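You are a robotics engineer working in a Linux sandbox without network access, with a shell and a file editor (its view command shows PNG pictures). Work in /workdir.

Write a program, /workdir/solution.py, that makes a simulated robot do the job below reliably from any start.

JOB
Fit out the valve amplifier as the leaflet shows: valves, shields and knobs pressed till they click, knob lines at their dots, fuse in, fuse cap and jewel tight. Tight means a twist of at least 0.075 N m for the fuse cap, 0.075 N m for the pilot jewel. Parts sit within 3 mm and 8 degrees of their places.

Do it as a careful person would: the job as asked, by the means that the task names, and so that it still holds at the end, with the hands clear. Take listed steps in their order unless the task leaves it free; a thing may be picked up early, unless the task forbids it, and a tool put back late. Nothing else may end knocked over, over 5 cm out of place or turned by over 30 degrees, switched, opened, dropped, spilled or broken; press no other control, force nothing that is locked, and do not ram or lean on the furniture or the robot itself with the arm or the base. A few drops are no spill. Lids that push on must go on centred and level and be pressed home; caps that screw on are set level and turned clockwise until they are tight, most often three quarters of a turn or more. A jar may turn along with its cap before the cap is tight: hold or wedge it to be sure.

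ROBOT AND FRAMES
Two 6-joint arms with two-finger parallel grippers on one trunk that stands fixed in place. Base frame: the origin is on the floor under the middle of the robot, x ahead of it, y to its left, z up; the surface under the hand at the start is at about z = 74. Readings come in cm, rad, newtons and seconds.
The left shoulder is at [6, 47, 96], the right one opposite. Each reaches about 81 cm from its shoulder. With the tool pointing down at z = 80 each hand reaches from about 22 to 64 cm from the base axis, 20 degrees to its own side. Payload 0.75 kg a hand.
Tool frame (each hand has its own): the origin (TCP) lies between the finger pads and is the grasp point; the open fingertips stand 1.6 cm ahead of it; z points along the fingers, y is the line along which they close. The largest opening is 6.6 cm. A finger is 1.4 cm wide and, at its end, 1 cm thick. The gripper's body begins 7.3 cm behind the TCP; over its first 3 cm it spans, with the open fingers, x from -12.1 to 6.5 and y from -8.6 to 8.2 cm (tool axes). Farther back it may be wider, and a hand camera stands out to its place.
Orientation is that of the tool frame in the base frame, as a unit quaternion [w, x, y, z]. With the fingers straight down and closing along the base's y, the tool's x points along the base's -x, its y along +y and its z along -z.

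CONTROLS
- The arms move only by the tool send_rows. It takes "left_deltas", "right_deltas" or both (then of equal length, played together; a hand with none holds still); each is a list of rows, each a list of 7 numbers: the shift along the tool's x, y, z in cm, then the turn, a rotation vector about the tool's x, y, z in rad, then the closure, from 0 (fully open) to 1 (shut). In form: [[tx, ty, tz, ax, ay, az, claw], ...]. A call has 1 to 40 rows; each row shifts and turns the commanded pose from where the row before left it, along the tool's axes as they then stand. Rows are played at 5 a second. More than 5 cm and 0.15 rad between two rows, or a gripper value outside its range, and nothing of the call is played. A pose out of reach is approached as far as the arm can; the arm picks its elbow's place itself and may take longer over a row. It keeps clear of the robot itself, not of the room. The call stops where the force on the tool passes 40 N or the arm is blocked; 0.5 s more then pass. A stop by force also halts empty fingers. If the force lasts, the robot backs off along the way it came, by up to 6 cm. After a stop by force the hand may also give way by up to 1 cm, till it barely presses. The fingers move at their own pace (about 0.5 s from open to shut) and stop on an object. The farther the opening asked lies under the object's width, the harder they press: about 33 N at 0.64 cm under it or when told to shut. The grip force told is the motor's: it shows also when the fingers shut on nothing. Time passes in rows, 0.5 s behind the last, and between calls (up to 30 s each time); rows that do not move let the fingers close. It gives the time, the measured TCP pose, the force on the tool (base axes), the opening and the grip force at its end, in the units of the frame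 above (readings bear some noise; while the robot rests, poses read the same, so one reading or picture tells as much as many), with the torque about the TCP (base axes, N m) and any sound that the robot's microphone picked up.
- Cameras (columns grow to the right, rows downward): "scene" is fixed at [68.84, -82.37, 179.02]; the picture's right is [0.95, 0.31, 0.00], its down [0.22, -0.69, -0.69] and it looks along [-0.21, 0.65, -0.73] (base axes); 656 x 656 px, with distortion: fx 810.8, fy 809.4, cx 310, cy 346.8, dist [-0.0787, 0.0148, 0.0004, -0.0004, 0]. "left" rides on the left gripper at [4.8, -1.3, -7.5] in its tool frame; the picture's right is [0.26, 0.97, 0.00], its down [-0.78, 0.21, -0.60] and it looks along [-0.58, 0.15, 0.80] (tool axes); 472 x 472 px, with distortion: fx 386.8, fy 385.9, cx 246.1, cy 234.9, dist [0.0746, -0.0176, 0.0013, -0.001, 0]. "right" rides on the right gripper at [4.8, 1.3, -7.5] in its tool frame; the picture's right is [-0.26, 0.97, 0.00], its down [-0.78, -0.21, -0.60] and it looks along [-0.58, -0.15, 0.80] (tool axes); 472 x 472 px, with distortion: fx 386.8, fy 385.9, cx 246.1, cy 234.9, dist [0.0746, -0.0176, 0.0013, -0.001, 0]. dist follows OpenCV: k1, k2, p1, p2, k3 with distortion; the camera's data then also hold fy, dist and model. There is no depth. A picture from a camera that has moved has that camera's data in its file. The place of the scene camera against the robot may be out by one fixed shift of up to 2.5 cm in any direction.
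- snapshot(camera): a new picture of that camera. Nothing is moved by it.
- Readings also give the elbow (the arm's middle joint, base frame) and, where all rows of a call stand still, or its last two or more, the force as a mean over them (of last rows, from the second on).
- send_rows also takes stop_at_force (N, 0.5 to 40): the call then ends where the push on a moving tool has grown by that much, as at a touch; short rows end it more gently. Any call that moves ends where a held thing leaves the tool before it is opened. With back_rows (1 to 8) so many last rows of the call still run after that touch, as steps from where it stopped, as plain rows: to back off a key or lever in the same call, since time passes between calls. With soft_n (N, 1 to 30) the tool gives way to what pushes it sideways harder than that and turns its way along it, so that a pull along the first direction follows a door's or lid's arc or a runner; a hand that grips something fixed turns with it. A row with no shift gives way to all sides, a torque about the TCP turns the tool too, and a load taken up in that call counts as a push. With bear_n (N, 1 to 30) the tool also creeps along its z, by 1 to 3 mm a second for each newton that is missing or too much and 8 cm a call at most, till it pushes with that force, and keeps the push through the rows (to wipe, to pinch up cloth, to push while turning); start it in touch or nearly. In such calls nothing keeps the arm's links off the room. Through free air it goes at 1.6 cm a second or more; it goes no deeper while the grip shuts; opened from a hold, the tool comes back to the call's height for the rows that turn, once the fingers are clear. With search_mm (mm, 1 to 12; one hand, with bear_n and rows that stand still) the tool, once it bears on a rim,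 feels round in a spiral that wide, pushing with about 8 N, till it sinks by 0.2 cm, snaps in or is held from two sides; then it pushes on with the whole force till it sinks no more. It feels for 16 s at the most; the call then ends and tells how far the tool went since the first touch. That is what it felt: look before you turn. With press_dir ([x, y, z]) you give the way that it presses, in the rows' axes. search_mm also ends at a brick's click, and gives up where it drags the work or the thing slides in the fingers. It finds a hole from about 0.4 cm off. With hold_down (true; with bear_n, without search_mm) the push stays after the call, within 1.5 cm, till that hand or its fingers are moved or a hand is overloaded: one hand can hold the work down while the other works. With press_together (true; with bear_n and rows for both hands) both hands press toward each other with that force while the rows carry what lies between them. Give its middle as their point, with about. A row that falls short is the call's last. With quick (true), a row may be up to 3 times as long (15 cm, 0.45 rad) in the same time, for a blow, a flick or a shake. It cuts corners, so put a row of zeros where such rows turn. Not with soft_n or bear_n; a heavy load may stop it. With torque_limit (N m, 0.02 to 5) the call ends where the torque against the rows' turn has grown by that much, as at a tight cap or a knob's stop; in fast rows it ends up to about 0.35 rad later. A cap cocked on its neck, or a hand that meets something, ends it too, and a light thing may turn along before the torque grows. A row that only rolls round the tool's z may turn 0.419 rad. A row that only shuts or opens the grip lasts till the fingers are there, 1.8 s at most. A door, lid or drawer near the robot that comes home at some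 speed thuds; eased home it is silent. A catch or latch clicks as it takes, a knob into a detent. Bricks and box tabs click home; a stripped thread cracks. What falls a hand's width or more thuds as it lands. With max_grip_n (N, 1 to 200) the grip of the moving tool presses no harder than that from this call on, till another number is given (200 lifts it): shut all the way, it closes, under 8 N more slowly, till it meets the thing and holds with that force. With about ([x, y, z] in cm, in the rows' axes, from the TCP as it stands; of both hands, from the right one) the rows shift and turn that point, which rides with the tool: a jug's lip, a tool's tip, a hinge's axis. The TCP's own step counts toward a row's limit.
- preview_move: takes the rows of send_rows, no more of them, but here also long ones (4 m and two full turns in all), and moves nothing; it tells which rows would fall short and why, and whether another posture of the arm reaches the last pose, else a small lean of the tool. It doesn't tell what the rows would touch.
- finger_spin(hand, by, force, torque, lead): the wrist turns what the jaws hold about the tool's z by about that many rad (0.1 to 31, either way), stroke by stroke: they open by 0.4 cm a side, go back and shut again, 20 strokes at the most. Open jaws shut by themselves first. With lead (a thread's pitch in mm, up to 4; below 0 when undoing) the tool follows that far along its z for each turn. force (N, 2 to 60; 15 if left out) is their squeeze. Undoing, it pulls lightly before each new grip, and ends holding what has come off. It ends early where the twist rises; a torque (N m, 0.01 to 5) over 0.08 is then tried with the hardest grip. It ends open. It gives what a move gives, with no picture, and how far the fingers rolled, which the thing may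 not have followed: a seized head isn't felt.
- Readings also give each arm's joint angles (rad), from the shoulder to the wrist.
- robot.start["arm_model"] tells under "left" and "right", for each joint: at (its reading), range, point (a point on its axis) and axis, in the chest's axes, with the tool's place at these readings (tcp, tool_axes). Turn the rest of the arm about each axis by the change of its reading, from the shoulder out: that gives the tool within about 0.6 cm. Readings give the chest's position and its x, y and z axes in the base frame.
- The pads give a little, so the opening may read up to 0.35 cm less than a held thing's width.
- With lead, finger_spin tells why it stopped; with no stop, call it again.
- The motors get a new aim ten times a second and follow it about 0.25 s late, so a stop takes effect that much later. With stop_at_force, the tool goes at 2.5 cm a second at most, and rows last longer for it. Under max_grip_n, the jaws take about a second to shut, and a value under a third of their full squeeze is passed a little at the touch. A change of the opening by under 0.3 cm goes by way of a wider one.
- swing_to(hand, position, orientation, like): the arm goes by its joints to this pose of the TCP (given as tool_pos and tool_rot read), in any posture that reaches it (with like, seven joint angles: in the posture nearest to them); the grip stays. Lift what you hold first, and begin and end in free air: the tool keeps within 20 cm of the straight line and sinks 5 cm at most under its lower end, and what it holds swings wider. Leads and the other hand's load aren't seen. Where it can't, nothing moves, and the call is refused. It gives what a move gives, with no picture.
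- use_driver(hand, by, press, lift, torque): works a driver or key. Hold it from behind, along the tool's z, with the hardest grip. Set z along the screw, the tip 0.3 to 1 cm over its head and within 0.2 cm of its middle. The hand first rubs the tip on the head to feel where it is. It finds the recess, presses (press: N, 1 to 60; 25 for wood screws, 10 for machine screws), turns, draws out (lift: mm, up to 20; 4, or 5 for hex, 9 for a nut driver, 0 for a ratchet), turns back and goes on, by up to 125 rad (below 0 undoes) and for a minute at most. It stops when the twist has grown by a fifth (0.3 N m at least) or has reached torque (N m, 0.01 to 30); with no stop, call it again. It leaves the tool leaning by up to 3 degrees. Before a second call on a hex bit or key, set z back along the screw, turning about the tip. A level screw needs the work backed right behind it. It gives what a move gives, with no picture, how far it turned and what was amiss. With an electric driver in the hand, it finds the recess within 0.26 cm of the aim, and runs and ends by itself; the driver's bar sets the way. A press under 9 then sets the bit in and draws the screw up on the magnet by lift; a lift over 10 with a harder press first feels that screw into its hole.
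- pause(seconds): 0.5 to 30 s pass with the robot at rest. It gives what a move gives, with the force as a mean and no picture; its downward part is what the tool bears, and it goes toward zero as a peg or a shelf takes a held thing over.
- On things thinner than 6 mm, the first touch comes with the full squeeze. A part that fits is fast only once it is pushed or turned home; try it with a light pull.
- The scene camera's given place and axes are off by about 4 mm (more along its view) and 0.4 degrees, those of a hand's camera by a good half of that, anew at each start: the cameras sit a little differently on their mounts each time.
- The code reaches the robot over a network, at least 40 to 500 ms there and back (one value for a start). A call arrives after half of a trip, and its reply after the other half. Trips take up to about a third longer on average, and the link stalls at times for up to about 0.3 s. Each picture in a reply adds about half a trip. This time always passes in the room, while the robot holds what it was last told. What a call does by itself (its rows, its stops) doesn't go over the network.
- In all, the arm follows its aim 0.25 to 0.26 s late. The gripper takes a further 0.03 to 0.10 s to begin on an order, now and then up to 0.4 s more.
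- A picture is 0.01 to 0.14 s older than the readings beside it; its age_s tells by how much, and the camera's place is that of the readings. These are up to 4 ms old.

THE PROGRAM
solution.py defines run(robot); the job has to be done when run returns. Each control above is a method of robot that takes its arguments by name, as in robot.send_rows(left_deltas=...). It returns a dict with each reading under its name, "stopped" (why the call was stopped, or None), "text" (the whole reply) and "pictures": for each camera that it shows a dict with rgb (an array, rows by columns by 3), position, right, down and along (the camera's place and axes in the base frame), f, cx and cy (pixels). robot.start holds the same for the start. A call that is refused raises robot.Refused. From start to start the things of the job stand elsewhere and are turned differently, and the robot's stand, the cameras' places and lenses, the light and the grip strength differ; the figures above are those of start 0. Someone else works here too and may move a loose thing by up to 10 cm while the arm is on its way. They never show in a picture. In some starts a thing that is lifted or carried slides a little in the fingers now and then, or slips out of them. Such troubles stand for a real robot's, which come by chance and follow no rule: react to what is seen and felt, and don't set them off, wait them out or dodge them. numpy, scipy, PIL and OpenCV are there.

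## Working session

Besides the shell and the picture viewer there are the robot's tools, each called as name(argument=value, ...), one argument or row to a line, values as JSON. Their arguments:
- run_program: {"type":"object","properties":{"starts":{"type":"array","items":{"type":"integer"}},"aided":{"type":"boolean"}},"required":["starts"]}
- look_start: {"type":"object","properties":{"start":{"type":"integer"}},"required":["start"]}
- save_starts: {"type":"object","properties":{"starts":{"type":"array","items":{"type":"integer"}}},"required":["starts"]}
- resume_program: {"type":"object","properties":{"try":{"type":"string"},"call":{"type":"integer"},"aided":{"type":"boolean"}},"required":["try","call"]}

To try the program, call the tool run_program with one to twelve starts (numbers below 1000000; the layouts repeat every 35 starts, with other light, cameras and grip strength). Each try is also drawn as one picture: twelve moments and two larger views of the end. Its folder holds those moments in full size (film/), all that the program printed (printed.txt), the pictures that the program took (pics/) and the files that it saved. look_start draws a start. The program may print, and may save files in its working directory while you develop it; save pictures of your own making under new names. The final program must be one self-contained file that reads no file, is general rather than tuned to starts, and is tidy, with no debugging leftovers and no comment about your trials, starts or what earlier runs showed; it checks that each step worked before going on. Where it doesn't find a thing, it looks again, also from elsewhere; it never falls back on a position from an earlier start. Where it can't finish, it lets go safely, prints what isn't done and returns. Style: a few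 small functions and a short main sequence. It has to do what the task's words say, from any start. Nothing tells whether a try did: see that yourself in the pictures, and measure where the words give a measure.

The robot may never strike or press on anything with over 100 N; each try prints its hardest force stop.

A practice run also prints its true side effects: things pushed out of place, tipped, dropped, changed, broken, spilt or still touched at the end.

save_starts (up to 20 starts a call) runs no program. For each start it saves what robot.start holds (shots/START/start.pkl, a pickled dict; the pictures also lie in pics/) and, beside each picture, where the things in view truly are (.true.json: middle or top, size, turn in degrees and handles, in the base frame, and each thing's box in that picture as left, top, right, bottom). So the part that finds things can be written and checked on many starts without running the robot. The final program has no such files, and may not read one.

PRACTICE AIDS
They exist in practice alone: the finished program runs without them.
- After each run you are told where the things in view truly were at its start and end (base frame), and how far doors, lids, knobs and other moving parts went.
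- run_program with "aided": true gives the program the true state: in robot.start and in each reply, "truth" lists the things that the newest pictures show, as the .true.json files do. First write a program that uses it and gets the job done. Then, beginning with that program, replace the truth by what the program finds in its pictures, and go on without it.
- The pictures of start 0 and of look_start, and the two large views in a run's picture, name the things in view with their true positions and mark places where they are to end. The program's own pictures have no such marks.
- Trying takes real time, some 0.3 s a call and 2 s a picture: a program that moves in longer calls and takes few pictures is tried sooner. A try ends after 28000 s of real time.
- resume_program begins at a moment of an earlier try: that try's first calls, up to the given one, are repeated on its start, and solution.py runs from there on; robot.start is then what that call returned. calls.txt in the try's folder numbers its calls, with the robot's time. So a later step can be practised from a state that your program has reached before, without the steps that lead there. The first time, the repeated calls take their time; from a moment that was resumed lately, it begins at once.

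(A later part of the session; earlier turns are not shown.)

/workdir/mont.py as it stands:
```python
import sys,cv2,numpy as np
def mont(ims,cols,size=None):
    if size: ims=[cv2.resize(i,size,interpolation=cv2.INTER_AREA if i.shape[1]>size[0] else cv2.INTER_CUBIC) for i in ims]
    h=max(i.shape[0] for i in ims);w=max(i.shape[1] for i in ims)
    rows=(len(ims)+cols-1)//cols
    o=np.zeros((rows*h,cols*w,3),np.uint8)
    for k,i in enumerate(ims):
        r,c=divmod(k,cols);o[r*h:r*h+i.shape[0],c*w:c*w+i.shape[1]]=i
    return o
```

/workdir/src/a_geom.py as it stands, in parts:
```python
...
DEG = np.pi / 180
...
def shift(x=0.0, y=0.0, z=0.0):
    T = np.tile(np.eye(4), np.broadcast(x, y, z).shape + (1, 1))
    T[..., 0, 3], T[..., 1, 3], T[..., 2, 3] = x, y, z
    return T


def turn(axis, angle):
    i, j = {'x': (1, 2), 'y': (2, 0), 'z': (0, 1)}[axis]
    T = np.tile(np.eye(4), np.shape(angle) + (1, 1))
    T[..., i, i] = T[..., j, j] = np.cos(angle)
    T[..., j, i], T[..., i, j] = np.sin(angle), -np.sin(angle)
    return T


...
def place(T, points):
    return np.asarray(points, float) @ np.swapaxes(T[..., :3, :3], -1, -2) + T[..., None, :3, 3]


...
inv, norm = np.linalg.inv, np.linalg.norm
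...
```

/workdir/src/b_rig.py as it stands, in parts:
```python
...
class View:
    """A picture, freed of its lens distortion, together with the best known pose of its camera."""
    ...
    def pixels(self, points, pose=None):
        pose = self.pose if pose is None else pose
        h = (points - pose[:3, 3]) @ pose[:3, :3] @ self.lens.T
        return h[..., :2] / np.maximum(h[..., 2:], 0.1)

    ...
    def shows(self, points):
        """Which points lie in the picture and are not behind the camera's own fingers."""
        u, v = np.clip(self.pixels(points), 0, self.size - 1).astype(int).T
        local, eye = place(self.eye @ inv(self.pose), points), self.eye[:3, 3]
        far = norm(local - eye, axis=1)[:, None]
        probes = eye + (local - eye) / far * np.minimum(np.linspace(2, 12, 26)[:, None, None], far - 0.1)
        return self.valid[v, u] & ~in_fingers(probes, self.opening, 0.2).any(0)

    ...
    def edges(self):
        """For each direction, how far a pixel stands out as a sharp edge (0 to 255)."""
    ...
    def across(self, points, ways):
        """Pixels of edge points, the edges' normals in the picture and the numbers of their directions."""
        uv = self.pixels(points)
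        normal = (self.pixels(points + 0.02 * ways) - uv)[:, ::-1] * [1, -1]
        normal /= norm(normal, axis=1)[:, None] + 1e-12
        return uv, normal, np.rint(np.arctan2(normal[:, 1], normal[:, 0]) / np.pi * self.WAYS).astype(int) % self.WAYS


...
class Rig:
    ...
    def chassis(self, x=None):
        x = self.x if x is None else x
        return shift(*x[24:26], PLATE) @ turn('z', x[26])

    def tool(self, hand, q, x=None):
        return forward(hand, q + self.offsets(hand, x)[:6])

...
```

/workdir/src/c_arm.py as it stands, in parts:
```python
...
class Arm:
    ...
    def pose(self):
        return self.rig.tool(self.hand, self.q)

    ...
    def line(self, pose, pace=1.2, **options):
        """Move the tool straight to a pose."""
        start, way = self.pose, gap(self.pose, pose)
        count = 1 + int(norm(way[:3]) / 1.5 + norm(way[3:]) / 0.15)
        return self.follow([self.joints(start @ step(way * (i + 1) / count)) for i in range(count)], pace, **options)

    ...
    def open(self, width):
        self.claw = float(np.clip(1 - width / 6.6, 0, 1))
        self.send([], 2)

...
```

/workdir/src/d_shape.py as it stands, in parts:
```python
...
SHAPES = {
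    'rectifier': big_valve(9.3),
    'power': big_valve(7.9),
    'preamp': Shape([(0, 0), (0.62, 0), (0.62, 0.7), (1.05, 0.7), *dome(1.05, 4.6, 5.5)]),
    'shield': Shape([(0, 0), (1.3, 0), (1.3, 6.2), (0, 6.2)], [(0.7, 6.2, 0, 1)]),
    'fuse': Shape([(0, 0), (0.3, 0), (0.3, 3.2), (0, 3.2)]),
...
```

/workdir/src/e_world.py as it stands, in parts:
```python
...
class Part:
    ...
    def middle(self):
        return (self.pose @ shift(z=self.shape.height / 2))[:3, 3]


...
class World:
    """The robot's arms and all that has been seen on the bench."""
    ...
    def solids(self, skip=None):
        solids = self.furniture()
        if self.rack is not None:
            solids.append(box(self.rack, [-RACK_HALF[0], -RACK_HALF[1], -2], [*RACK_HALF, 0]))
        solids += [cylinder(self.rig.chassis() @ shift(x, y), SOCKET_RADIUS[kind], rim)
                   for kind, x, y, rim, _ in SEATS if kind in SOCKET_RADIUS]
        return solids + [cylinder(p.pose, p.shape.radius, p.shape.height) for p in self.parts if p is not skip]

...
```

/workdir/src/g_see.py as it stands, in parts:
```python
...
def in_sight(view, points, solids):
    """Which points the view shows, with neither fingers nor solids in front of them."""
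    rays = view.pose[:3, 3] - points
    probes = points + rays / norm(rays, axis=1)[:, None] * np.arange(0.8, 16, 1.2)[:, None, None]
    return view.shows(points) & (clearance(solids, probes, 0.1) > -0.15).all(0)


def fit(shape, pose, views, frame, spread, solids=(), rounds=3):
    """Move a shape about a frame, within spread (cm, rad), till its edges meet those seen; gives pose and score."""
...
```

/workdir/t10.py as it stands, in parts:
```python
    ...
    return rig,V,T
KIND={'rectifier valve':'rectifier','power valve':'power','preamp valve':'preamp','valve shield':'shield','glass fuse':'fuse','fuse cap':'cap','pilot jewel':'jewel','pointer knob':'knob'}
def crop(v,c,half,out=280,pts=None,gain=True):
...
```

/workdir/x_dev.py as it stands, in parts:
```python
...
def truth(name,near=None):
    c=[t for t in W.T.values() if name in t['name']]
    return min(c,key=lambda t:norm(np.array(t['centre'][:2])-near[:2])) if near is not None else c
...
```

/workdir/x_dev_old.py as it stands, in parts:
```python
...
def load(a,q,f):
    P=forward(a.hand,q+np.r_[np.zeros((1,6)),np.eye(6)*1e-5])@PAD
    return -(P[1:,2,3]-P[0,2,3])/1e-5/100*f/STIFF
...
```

run_program(
  starts=[1,11],
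  aided=true,
)

```text
start 1: the program ran to its end; ended at 100 s after 47 calls; force stops 0; side effects: none; picture: runs/022_start1/film.png
truly, at the start (base frame, cm): amplifier chassis middle [56.4, -23.4, 79.7], turned -48.0 degrees; glass fuse middle [39.6, -3.1, 76.0], turned -45.0 degrees; rectifier valve middle [59.9, 8.2, 78.6], turned -65.0 degrees; power valve middle [41.8, 23.2, 77.9], turned 86.0 degrees; power valve middle [49.8, 7.1, 78.4], turned -45.0 degrees; preamp valve middle [39.0, 4.2, 77.6], turned -45.0 degrees; valve shield middle [36.6, 15.6, 77.1], turned -166.0 degrees; preamp valve middle [43.0, 0.3, 77.6], turned -45.0 degrees; valve shield middle [46.4, 3.7, 78.7], turned -45.0 degrees; preamp valve middle [47.0, -3.7, 77.6], turned -45.0 degrees; valve shield middle [50.3, -0.3, 78.7], turned -45.0 degrees; pointer knob middle [26.4, -9.4, 75.0], turned 122.0 degrees; pointer knob middle [32.8, -9.9, 76.4], turned -45.0 degrees; pointer knob middle [36.8, -13.9, 76.4], turned -45.0 degrees; pointer knob middle [32.2, -2.5, 76.4], turned -45.0 degrees; pointer knob middle [36.2, -6.5, 76.4], turned -45.0 degrees
truly, at the end (base frame, cm): amplifier chassis middle [56.4, -23.4, 79.7], turned -48.0 degrees; glass fuse middle [39.6, -3.1, 76.0], turned -45.0 degrees; rectifier valve middle [59.9, 8.2, 78.6], turned -65.0 degrees; power valve middle [41.8, 23.2, 77.9], turned 86.0 degrees; power valve middle [49.8, 7.1, 78.4], turned -45.0 degrees; preamp valve middle [39.0, 4.2, 77.6], turned -45.0 degrees; valve shield middle [36.6, 15.6, 77.1], turned -166.0 degrees; preamp valve middle [43.0, 0.3, 77.6], turned -45.0 degrees; valve shield middle [46.4, 3.7, 78.7], turned -45.0 degrees; preamp valve middle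 [47.0, -3.7, 77.6], turned -45.0 degrees; pointer knob middle [26.4, -9.4, 75.0], turned 122.0 degrees; pointer knob middle [32.8, -9.9, 76.4], turned -45.0 degrees; pointer knob middle [36.8, -13.9, 76.4], turned -45.0 degrees; pointer knob middle [32.2, -2.5, 76.4], turned -45.0 degrees; pointer knob middle [36.2, -6.5, 76.4], turned -45.0 degrees; fuse cap middle [33.0, 5.5, 75.1], turned -172.0 degrees

start 11: the program ran to its end; ended at 124 s after 55 calls; force stops 0; side effects: none; picture: runs/022_start11/film.png
truly, at the start (base frame, cm): amplifier chassis middle [64.5, -8.5, 79.7], turned -43.0 degrees; glass fuse middle [46.7, 11.0, 76.0], turned -45.0 degrees; rectifier valve middle [67.2, 11.7, 78.6], turned -9.0 degrees; power valve middle [49.2, 32.6, 77.9], turned -68.0 degrees; power valve middle [73.3, 24.2, 77.9], turned -46.0 degrees; preamp valve middle [45.3, 26.4, 76.7], turned 10.0 degrees; valve shield middle [49.5, 21.8, 78.7], turned -45.0 degrees; preamp valve middle [50.1, 14.4, 77.6], turned -45.0 degrees; valve shield middle [53.5, 17.8, 78.7], turned -45.0 degrees; preamp valve middle [54.0, 10.5, 77.6], turned -45.0 degrees; valve shield middle [57.4, 13.9, 78.7], turned -45.0 degrees; pointer knob middle [32.9, 2.8, 74.8], turned -22.0 degrees; pointer knob middle [34.5, -0.7, 74.8], turned -118.0 degrees; pointer knob middle [38.0, -3.7, 74.8], turned -34.0 degrees; pointer knob middle [39.3, 11.6, 76.4], turned -45.0 degrees; pointer knob middle [43.3, 7.6, 76.4], turned -45.0 degrees
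truly, at the end (base frame, cm): amplifier chassis middle [64.5, -8.5, 79.7], turned -43.0 degrees; glass fuse middle [46.7, 11.0, 76.0], turned -45.0 degrees; rectifier valve middle [67.2, 11.7, 78.6], turned -9.0 degrees; power valve middle [73.3, 24.2, 77.9], turned -46.0 degrees; preamp valve middle [45.3, 26.4, 76.7], turned 10.0 degrees; valve shield middle [49.5, 21.8, 78.7], turned -45.0 degrees; preamp valve middle [50.1, 14.4, 77.6], turned -45.0 degrees; valve shield middle [53.5, 17.8, 78.7], turned -45.0 degrees; preamp valve middle [54.0, 10.5, 77.6], turned -45.0 degrees; valve shield middle [57.4, 13.9, 78.7], turned -45.0 degrees; pointer knob middle [32.9, 2.8, 74.8], turned -22.0 degrees; pointer knob middle [34.5, -0.7, 74.8], turned -118.0 degrees; pointer knob middle [38.0, -3.7, 74.8], turned -34.0 degrees; pointer knob middle [39.3, 11.6, 76.4], turned -45.0 degrees; pointer knob middle [43.3, 7.6, 76.4], turned -45.0 degrees; fuse cap middle [42.7, 15.0, 76.7], turned -45.0 degrees
```

```bash
cd /workdir; cat > lg.sh <<'E'
cut -c1-${2:-230} runs/$1/log.txt | sed 's/\. / /g; s/  */ /g; s/\[ /[/g' | grep -v "${3:-\] pic }"
E
sh lg.sh 022_start11 150 zzz; sh lg.sh 022_start1
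```

```text
[3 1s] pic 0 right [41 -15 110.] [0.7 0.5 1 0 1.6 0.6] 0 []
[5 2s] pic 1 right [64 -25 101.] [0.4 0.8 0.8 0 1.1 -2.2] 16 [0 0.1 -0.1 -0 -0 0.2]
[7 3s] pic 2 right [56 -3 99.] [0.8 0.9 0.7 -0.3 1.2 2.8] 13 [-0.1 0.1 -0 -0.3 -0 -0.3]
[9 3s] pic 3 right [59 -25 94.] [0.4 0.9 0.7 0.1 1.2 -1 ] 12 [-0.1 -0.1 0.2 0 -0 0.1]
[12 4s] pic 4 right [42 2 99.] [1.1 0.8 1.2 -1.2 1.1 -2.2] 16 [0.2 0 -0.3 -0.1 0.3 -0.1]
[16 4s] pic 5 right [49 -18 96.] [0.4 0.6 1.4 0.7 0.8 0.3] 15 [0.2 0.3 0.1 -0.3 -0.1 0.4]
[19 5s] pic 6 left [58 17 97.] [0.5 0.8 0.9 0.4 1 -1.8] 12 [-0 -0 -0 -0 -0 0.]
[21 5s] pic 7 left [57 2 104.] [0.7 0.9 0.7 0.3 0.9 2.9] 11 [-0 0.2 -0.2 -0 0.1 -0.1]
[23 5s] pic 8 left [34 -7 96.] [1.1 0.8 0.9 -0.4 1 1.4] 14 [-0 0 0.2 0.1 -0 -0 ]
[25 6s] pic 9 left [42 3 98.] [1.1 0.9 0.9 -0.9 1.2 -0.8] 13 [0.3 -0.1 -0 -0 0.3 0.2]
[25 6s] chassis [64.14 -8.55] -42.74780475738348 [64.5, -8.5, 79.7] -43.0
[27 6s] pic 10 left [55 16 101.] [0.8 0.8 1 -0.9 1.2 -1.3] 0 []
[29 6s] pic 11 left [48 22 101.] [0.7 0.8 1 -0.7 1.6 -0.7] 0 []
[31 6s] pic 12 left [39 17 101.] [0.9 0.8 1 -0.6 2 -0.5] 0 []
[33 6s] pic 13 left [57 27 101.] [0.4 0.7 1 0.1 1.4 -2 ] 0 []
[35 6s] pic 14 left [46 23 101.] [0.6 0.6 1.2 0 1.6 -1.7] 0 []
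[37 7s] pic 15 left [29 8 101.] [1.1 0.6 1.2 -0.3 1.4 -0 ] 13 [-0.1 -0.2 -0 0.1 -0 -0.1]
[39 7s] pic 16 left [49 5 93.] [0.8 1 0.6 -0.5 1.3 1.3] 0 []
[41 7s] pic 17 left [53 41 101.] [0.2 0.5 1.3 0 1.3 -1.2] 3 [-0 -0.1 0 0.2 -0.1 0.1]
[43 7s] pic 18 left [46 43 101.] [0.1 0.4 1.5 0.2 1.5 -1.2] 2 [0 -0.1 0 0.2 0.1 -0 ]
[43 7s] skip 0 3 3
[45 7s] pic 19 left [20 16 101.] [1.2 0.3 1.7 -0.3 1.4 0.3] 4 [-0.1 -0.1 0.1 0.3 -0.1 0 ]
[45 7s] skip 3 -14 4
[45 7s] skip 12 17 4
[47 8s] pic 20 left [38 29 93.] [0.5 0.2 2.1 -0.3 0.5 0.7] 0 []
[49 8s] pic 21 left [27 29 98.] [0.6 -0.1 2.2 -0.1 0.7 0.6] 0 []
[52 8s] pic 22 right [50 -4 97.] [0.9 0.8 0.9 -0 0.9 -1.7] 0 []
[55 8s] pic 23 left [25 32 98.] [0.8 -0.2 2.3 0 0.7 -0.6] 8 [-0 0 0 0 -0 -0.]
[55 8s] skip 3 -14 4
[18 5s] chassis [56.65 -23.64] -48.1297941460513 [56.4, -23.4, 79.7] -48.0
[33 5s] skip -3 20 4
[36 6s] skip 0 3 4
[38 6s] skip 3 -14 3
[40 6s] skip -3 20 4
[42 6s] skip 0 3 4
```

```bash
cd /workdir && cat > ld.py <<'E'
import glob,pickle,sys,time,os
for f in sorted(glob.glob('/workdir/src/[a-y]_*.py')): exec(compile(open(f).read(),f,'exec'))
np.set_printoptions(linewidth=200,suppress=True,precision=2)
from mont import mont
def LOG(*a): print(*a)
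def save(im,n='z'): cv2.imwrite(f'/workdir/v/{n}.png',np.clip(im,0,255).astype(np.uint8)[...,::-1] if im.ndim==3 else np.clip(im,0,255).astype(np.uint8))
KIND={'rectifier valve':'rectifier','power valve':'power','preamp valve':'preamp','valve shield':'shield','glass fuse':'fuse','fuse cap':'cap','pilot jewel':'jewel','pointer knob':'knob'}
def entries(run):
    with open(glob.glob(f'/workdir/runs/{run}*/pics.pk')[0] if '_' not in run else f'/workdir/runs/{run}/pics.pk','rb') as f:
        while 1:
            try: yield pickle.load(f)
            except Exception: return
def mkview(e):
    v=View({**e['pic'],'rgb':cv2.imdecode(e['pic']['rgb'],1)},e['pose']);v.e=e;v.hand,v.q,v.eye,v.opening,v.labels=e['h'],e['q'],e['eye'],e['opening'],e['labels'];return v
class Stub:
    def __init__(s,run): s.start=pickle.load(open(f'/workdir/runs/{run}/start.pkl','rb'))
def world_at(run,e):
    w=World(Stub(run));w.rig.x=e['x'].copy();w.rack,w.leaflet=e['rack'],e['leaflet']
    for k,p,s in e['parts']: w.parts.append(Part(k,p));w.parts[-1].seated=s
    return w
def draw(v,shapes,k=1,solids=None):
    im=cv2.resize(v.rgb,None,fx=k,fy=k,interpolation=cv2.INTER_CUBIC)
    for s,p,*c in shapes:
        P=s.edges(p,v.pose[:3,3])[0];ok=v.shows(P) if solids is None else in_sight(v,P,solids)
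        for u,o in zip((v.pixels(P)+.5)*k-.5,ok):
            if abs(u).max()<3000: cv2.circle(im,(int(u[0]*16),int(u[1]*16)),12,(c[0] if c else (0,255,0)) if o else (0,90,255),-1,cv2.LINE_AA,4)
    return im
def crop(v,c,half,out=280,shapes=(),img=None):
    uv=v.pixels(np.array([c]))[0];r=half*v.lens[0,0]/norm(v.pose[:3,3]-c);k=out/2/r
    im=cv2.warpAffine(np.float32(v.rgb if img is None else img),np.array([[k,0,out/2-k*uv[0]],[0,k,out/2-k*uv[1]]]),(out,out),flags=cv2.INTER_CUBIC)
    im=np.clip(im*(240/max(30,np.percentile(im,99.5))),0,255).astype(np.uint8)
    if im.ndim==2: im=np.dstack([im]*3)
    for s,p,*col in shapes:
        P=s.edges(p,v.pose[:3,3])[0]
        for u,o in zip((v.pixels(P)-uv)*k+out/2,v.shows(P)):
            if abs(u).max()<3000: cv2.circle(im,(int(u[0]*16),int(u[1]*16)),14,(col[0] if col else (0,255,0)) if o else (0,90,255),-1,cv2.LINE_AA,4)
    return im
def label(im,t): im=np.ascontiguousarray(im);cv2.putText(im,str(t),(4,16),0,.5,(255,255,0),1,cv2.LINE_AA);return im
E
cat > pv.py <<'E'
from ld import *
E=list(entries(sys.argv[1]));sel=eval(sys.argv[2]) if sys.argv[2] else range(len(E));sz=int(sys.argv[3]);ims=[]
for i in sel:
    v=mkview(E[i]);e=E[i];sh=[]
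    if len(sys.argv)>5:
        sh=[(SHAPES[k],p) for k,p,s in e['parts'] if not(e['held'] and 0)]
        if e['held']: sh=[(SHAPES[e['held'][0]],v.pose@inv(v.eye)@e['held'][1],(255,0,255))]
    ims.append(label(cv2.resize(draw(v,sh),(sz,sz),interpolation=cv2.INTER_AREA),f"{i}{v.hand[0]}"))
save(mont(ims,int(sys.argv[4])))
E
python pv.py 022_start11 "" 250 6
```

```text
(no output)
```

View /workdir/v/z.png

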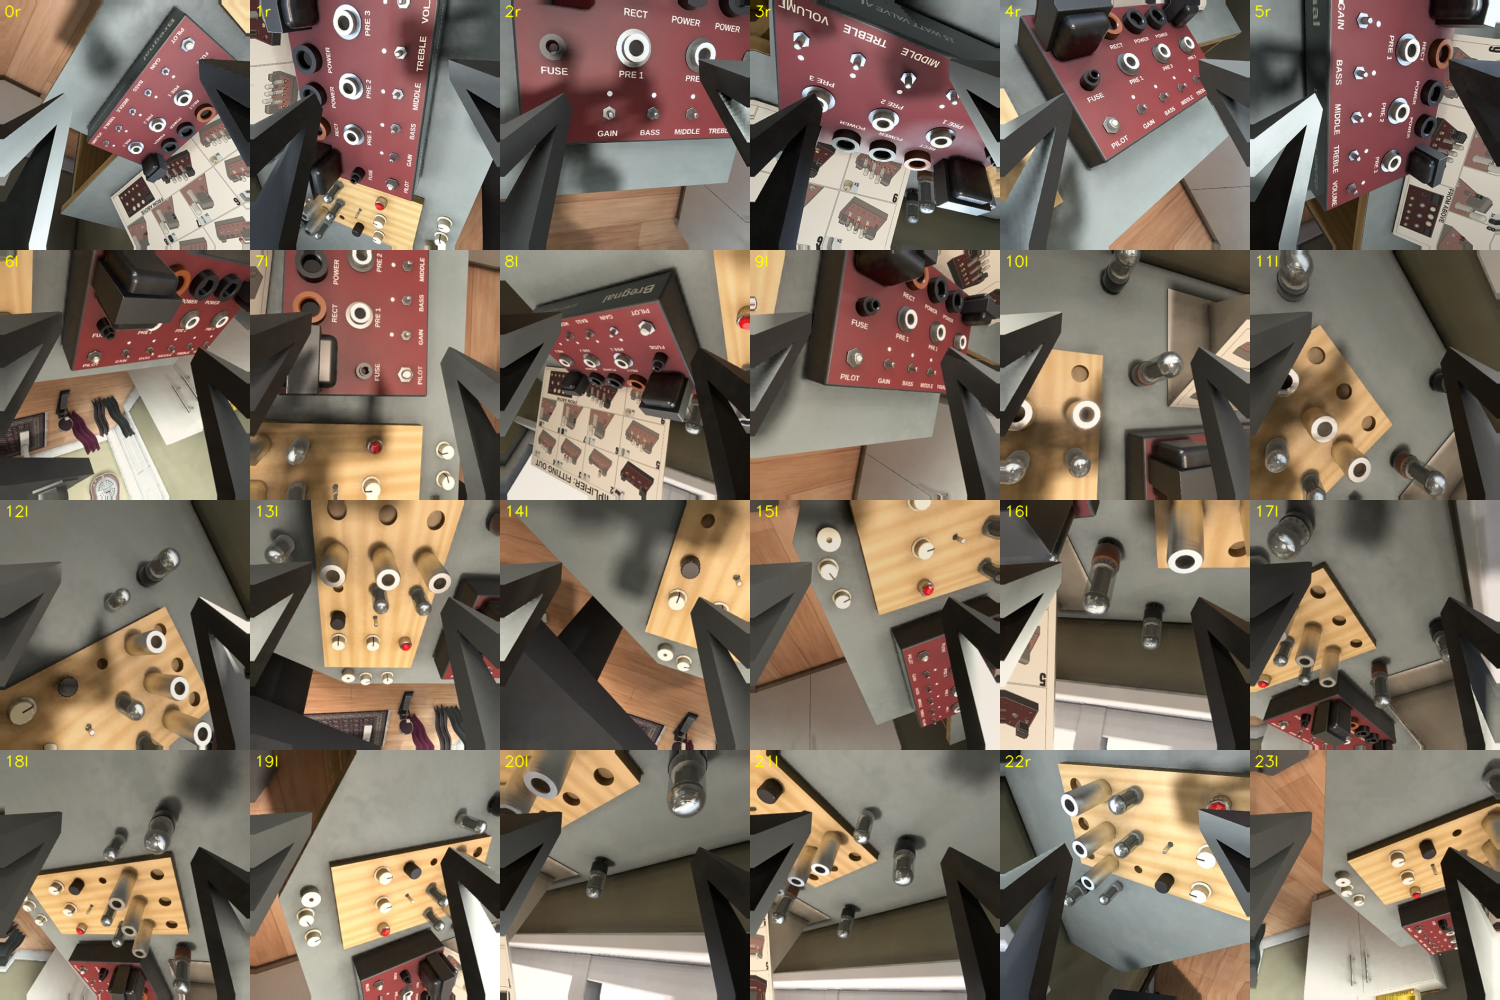

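```bash
cd /workdir && cat > t17.py <<'E'
from ld import *
def true_parts(run):
    T=pickle.load(open(f'runs/{run}/truth.pkl','rb'));P=[]
    for t in T:
        if t['name'] in KIND and not any(norm(p.middle-t['centre'])<.8 for p in P):
            k=KIND[t['name']];p=Part(k,shift(*t['centre'])@turn('z',t['yaw']*DEG)@turn('y',t['tilt']*DEG)@shift(z=-SHAPES[k].height/2));p.t=t;P.append(p)
    return P
if __name__=='__main__':
    run='022_start11';E=list(entries(run));V=[mkview(e) for e in E];w=world_at(run,E[-1]);w.parts=true_parts(run)
    t=time.time();[v.edges for v in V];print(time.time()-t)
    save(mont([np.dstack([V[i].edges.max(0)]*3) for i in (13,18,15)]+[V[i].rgb for i in (13,18,15)],3))
    for p in w.parts:
        vs=[v for v in V if v.shows(p.middle[None])[0]];t=time.time()
        pose,s=fit(p.shape,p.pose,vs,shift(*p.middle),[.4,.4,.1,0,0,0],w.solids(p));print(p.kind,p.middle,len(vs),(pose-p.pose)[:3,3]*10,round(s,2),round(time.time()-t,2))
E
python t17.py
```

```text
2.48128080368042
fuse [46.7 11.  76. ] 10 [-3.72 -0.09  0.56] 0.53 0.1
rectifier [67.2 11.7 78.6] 8 [-4.6  -0.47  1.65] 0.27 0.08
power [49.2 32.6 77.9] 7 [-2.48 -0.4   0.98] 0.39 0.1
power [73.3 24.2 77.9] 5 [0. 0. 0.] 0.0 0.01
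preamp [45.3 26.4 76.7] 7 [-2.59 -0.15  0.76] 0.35 0.08
shield [49.5 21.8 78.7] 7 [-3.1  -0.61  0.58] 0.39 0.1
preamp [50.1 14.4 77.6] 10 [-3.93 -0.66  1.19] 0.41 0.12
shield [53.5 17.8 78.7] 9 [-3.93 -1.16  0.73] 0.39 0.13
preamp [54.  10.5 77.6] 10 [-3.48 -1.    1.29] 0.38 0.11
shield [57.4 13.9 78.7] 9 [-3.18 -1.17  0.42] 0.42 0.12
knob [32.9  2.8 74.8] 6 [-2.89  1.46  0.75] 0.32 0.08
knob [34.5 -0.7 74.8] 8 [-2.61  0.95  0.5 ] 0.32 0.12
knob [38.  -3.7 74.8] 7 [-2.94 -2.22  1.38] 0.37 0.11
knob [39.3 11.6 76.4] 8 [-4.26 -1.78  0.82] 0.28 0.13
knob [43.3  7.6 76.4] 8 [-2.25 -0.07  1.22] 0.32 0.12
```

View /workdir/v/z.png

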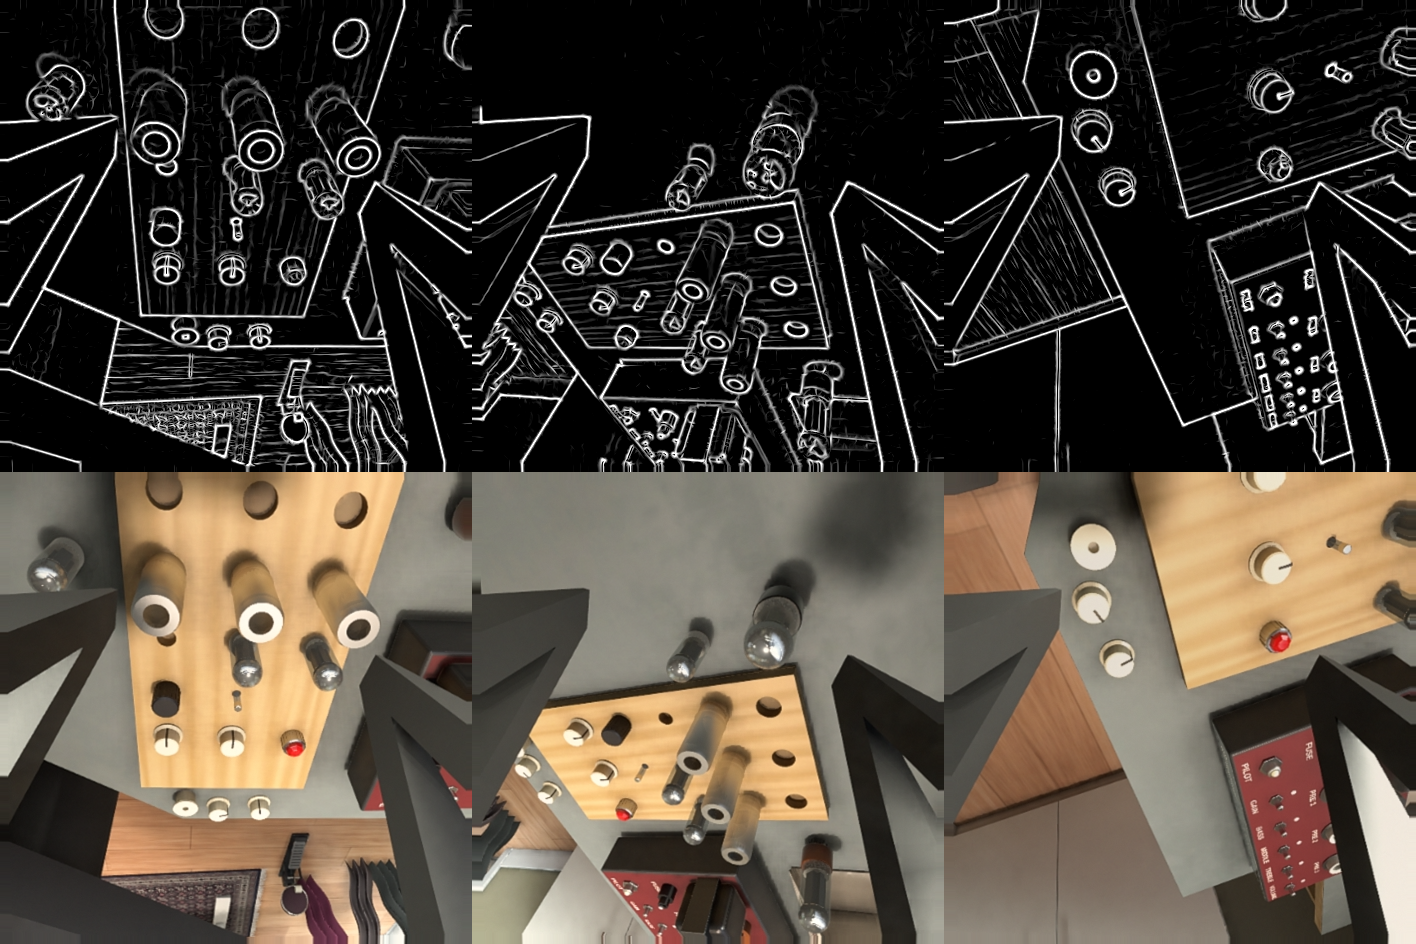

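```bash
cd /workdir && cat > t18.py <<'E'
from t17 import *
def setup(run):
    E=list(entries(run));V=[mkview(e) for e in E];w=world_at(run,E[-1]);w.parts=true_parts(run)
    for v in V: v.eye=w.rig.eye(v.hand);v.pose=w.rig.tool(v.hand,v.q)@v.eye
    return w,V
def section(items,R,H,H0=-.3,d=.025):
    r,h=np.meshgrid(np.arange(0,R,d),np.arange(H0,H,d));a=b=0*r;n=m=1e-3+0*r
    for pose,vs,shape,sol in items:
        for v in vs:
            eye=v.pose[:3,3];e=place(inv(pose),[eye])[0];out=np.hypot(*e[:2]);F=pose@turn('z',np.arctan2(e[1],e[0]));wt=(25/norm(e))**2
            if not in_sight(v,place(pose,[[0,0,H/2]]),sol)[0]: continue
            for ang in np.arange(-80,81,20)*DEG if e[2]>0 else []:
                P=place(F,np.stack([r*np.cos(ang),r*np.sin(ang),h],-1).reshape(-1,3));uv,_,way=v.across(P,np.tile(F[:3,:3]@[-np.sin(ang),np.cos(ang),0],(len(P),1)))
                a=a+wt*map_coordinates(v.edges,[way,uv[:,1],uv[:,0]],np.float32,order=1).reshape(r.shape);n=n+wt
            if out>6:
              for s in (1,-1):
                c=r/out;P=place(F,np.stack([r*c,s*r*np.sqrt(1-c*c),h],-1).reshape(-1,3));uv,_,way=v.across(P,np.tile(F[:3,2],(len(P),1)))
                b=b+wt*map_coordinates(v.edges,[way,uv[:,1],uv[:,0]],np.float32,order=1).reshape(r.shape);m=m+wt
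    im=np.dstack([a/n*2.2,b/m*1.5,b/m*1.5])[::-1];k=2 if H>4 else 4;im=np.clip(cv2.resize(im,None,fx=k,fy=k),0,255).astype(np.uint8);S=k/d
    for y in np.arange(0,H,.5): cv2.putText(im,'%.1f'%y,(0,int(len(im)-(y-H0)*S+3)),0,.35,(255,255,0));cv2.line(im,(25,int(len(im)-(y-H0)*S)),(32,int(len(im)-(y-H0)*S)),(255,255,0))
    for x in np.arange(.5,R,.5): cv2.line(im,(int(x*S),0),(int(x*S),12),(255,255,0))
    if items[0][2] is not None:
        for x,y in items[0][2].profile: cv2.circle(im,(int(x*S+k/2),int(len(im)-(y-H0)*S-k/2)),2,(255,255,255),-1)
    return im
if __name__=='__main__':
    I={}
    for run in ('022_start11','022_start1'):
        w,V=setup(run);f=[p for p in w.parts if p.kind=='fuse'][0];F=shift(*f.middle[:2],75.6)@turn('z',-45*DEG)
        w.parts.append(Part('jewel',F@shift(5.65,-4.8)))
        if not any(p.kind=='cap' for p in w.parts): w.parts.append(Part('cap',F@shift(-5.65,0) if run[-2:]=='11' else shift(33,5.5,74)))
        for p in w.parts:
            vs=[v for v in V if v.shows(p.middle[None])[0]];sol=w.solids(p)[1:2]+w.solids(p)[7:]
            p.pose,s=fit(p.shape,p.pose,vs,shift(*p.middle),[.4,.4,.001,0,0,0],sol);print(p.kind,round(s,2),end='; ')
            if p.pose[2,2]>.9: I.setdefault(p.kind,[]).append((p.pose,vs,p.shape,sol))
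        vs=[v for v in V if v.labels>5]
        for n,x,y in (('holder',-11,-.4),('pilot',-11.2,-5.8),('pre',-4.2,.2),('shaft',-6.2,-5.8),('oct',-4.2,5.8)): I.setdefault(n,[]).append((w.rig.chassis()@shift(x,y),vs,None,[]))
    def pad(ims):
        H=max(len(i) for i in ims);return np.hstack([np.pad(i,((H-len(i),0),(0,6),(0,0))) for i in ims])
    save(pad([label(section(I[k],1.9,SHAPES[k].height+.3),k) for k in ('rectifier','power','preamp','shield')]+[label(section(I[k],1.4,SHAPES[k].height+.5),k) for k in ('fuse','cap','jewel','knob')]))
    save(pad([label(section(I[k],1.8,2.6),k) for k in ('holder','pilot','pre','shaft','oct')]),'y')
E
python t18.py
```

```text
fuse 0.57; rectifier 0.32; power 0.37; power 0.35; preamp 0.35; shield 0.38; preamp 0.4; shield 0.38; preamp 0.34; shield 0.38; knob 0.32; knob 0.32; knob 0.36; knob 0.29; knob 0.3; jewel 0.34; cap 0.63; fuse 0.4; rectifier 0.28; power 0.33; power 0.24; preamp 0.25; shield 0.36; preamp 0.24; shield 0.29; preamp 0.24; shield 0.29; knob 0.17; knob 0.23; knob 0.26; knob 0.22; knob 0.25; jewel 0.24; cap 0.38; 
```

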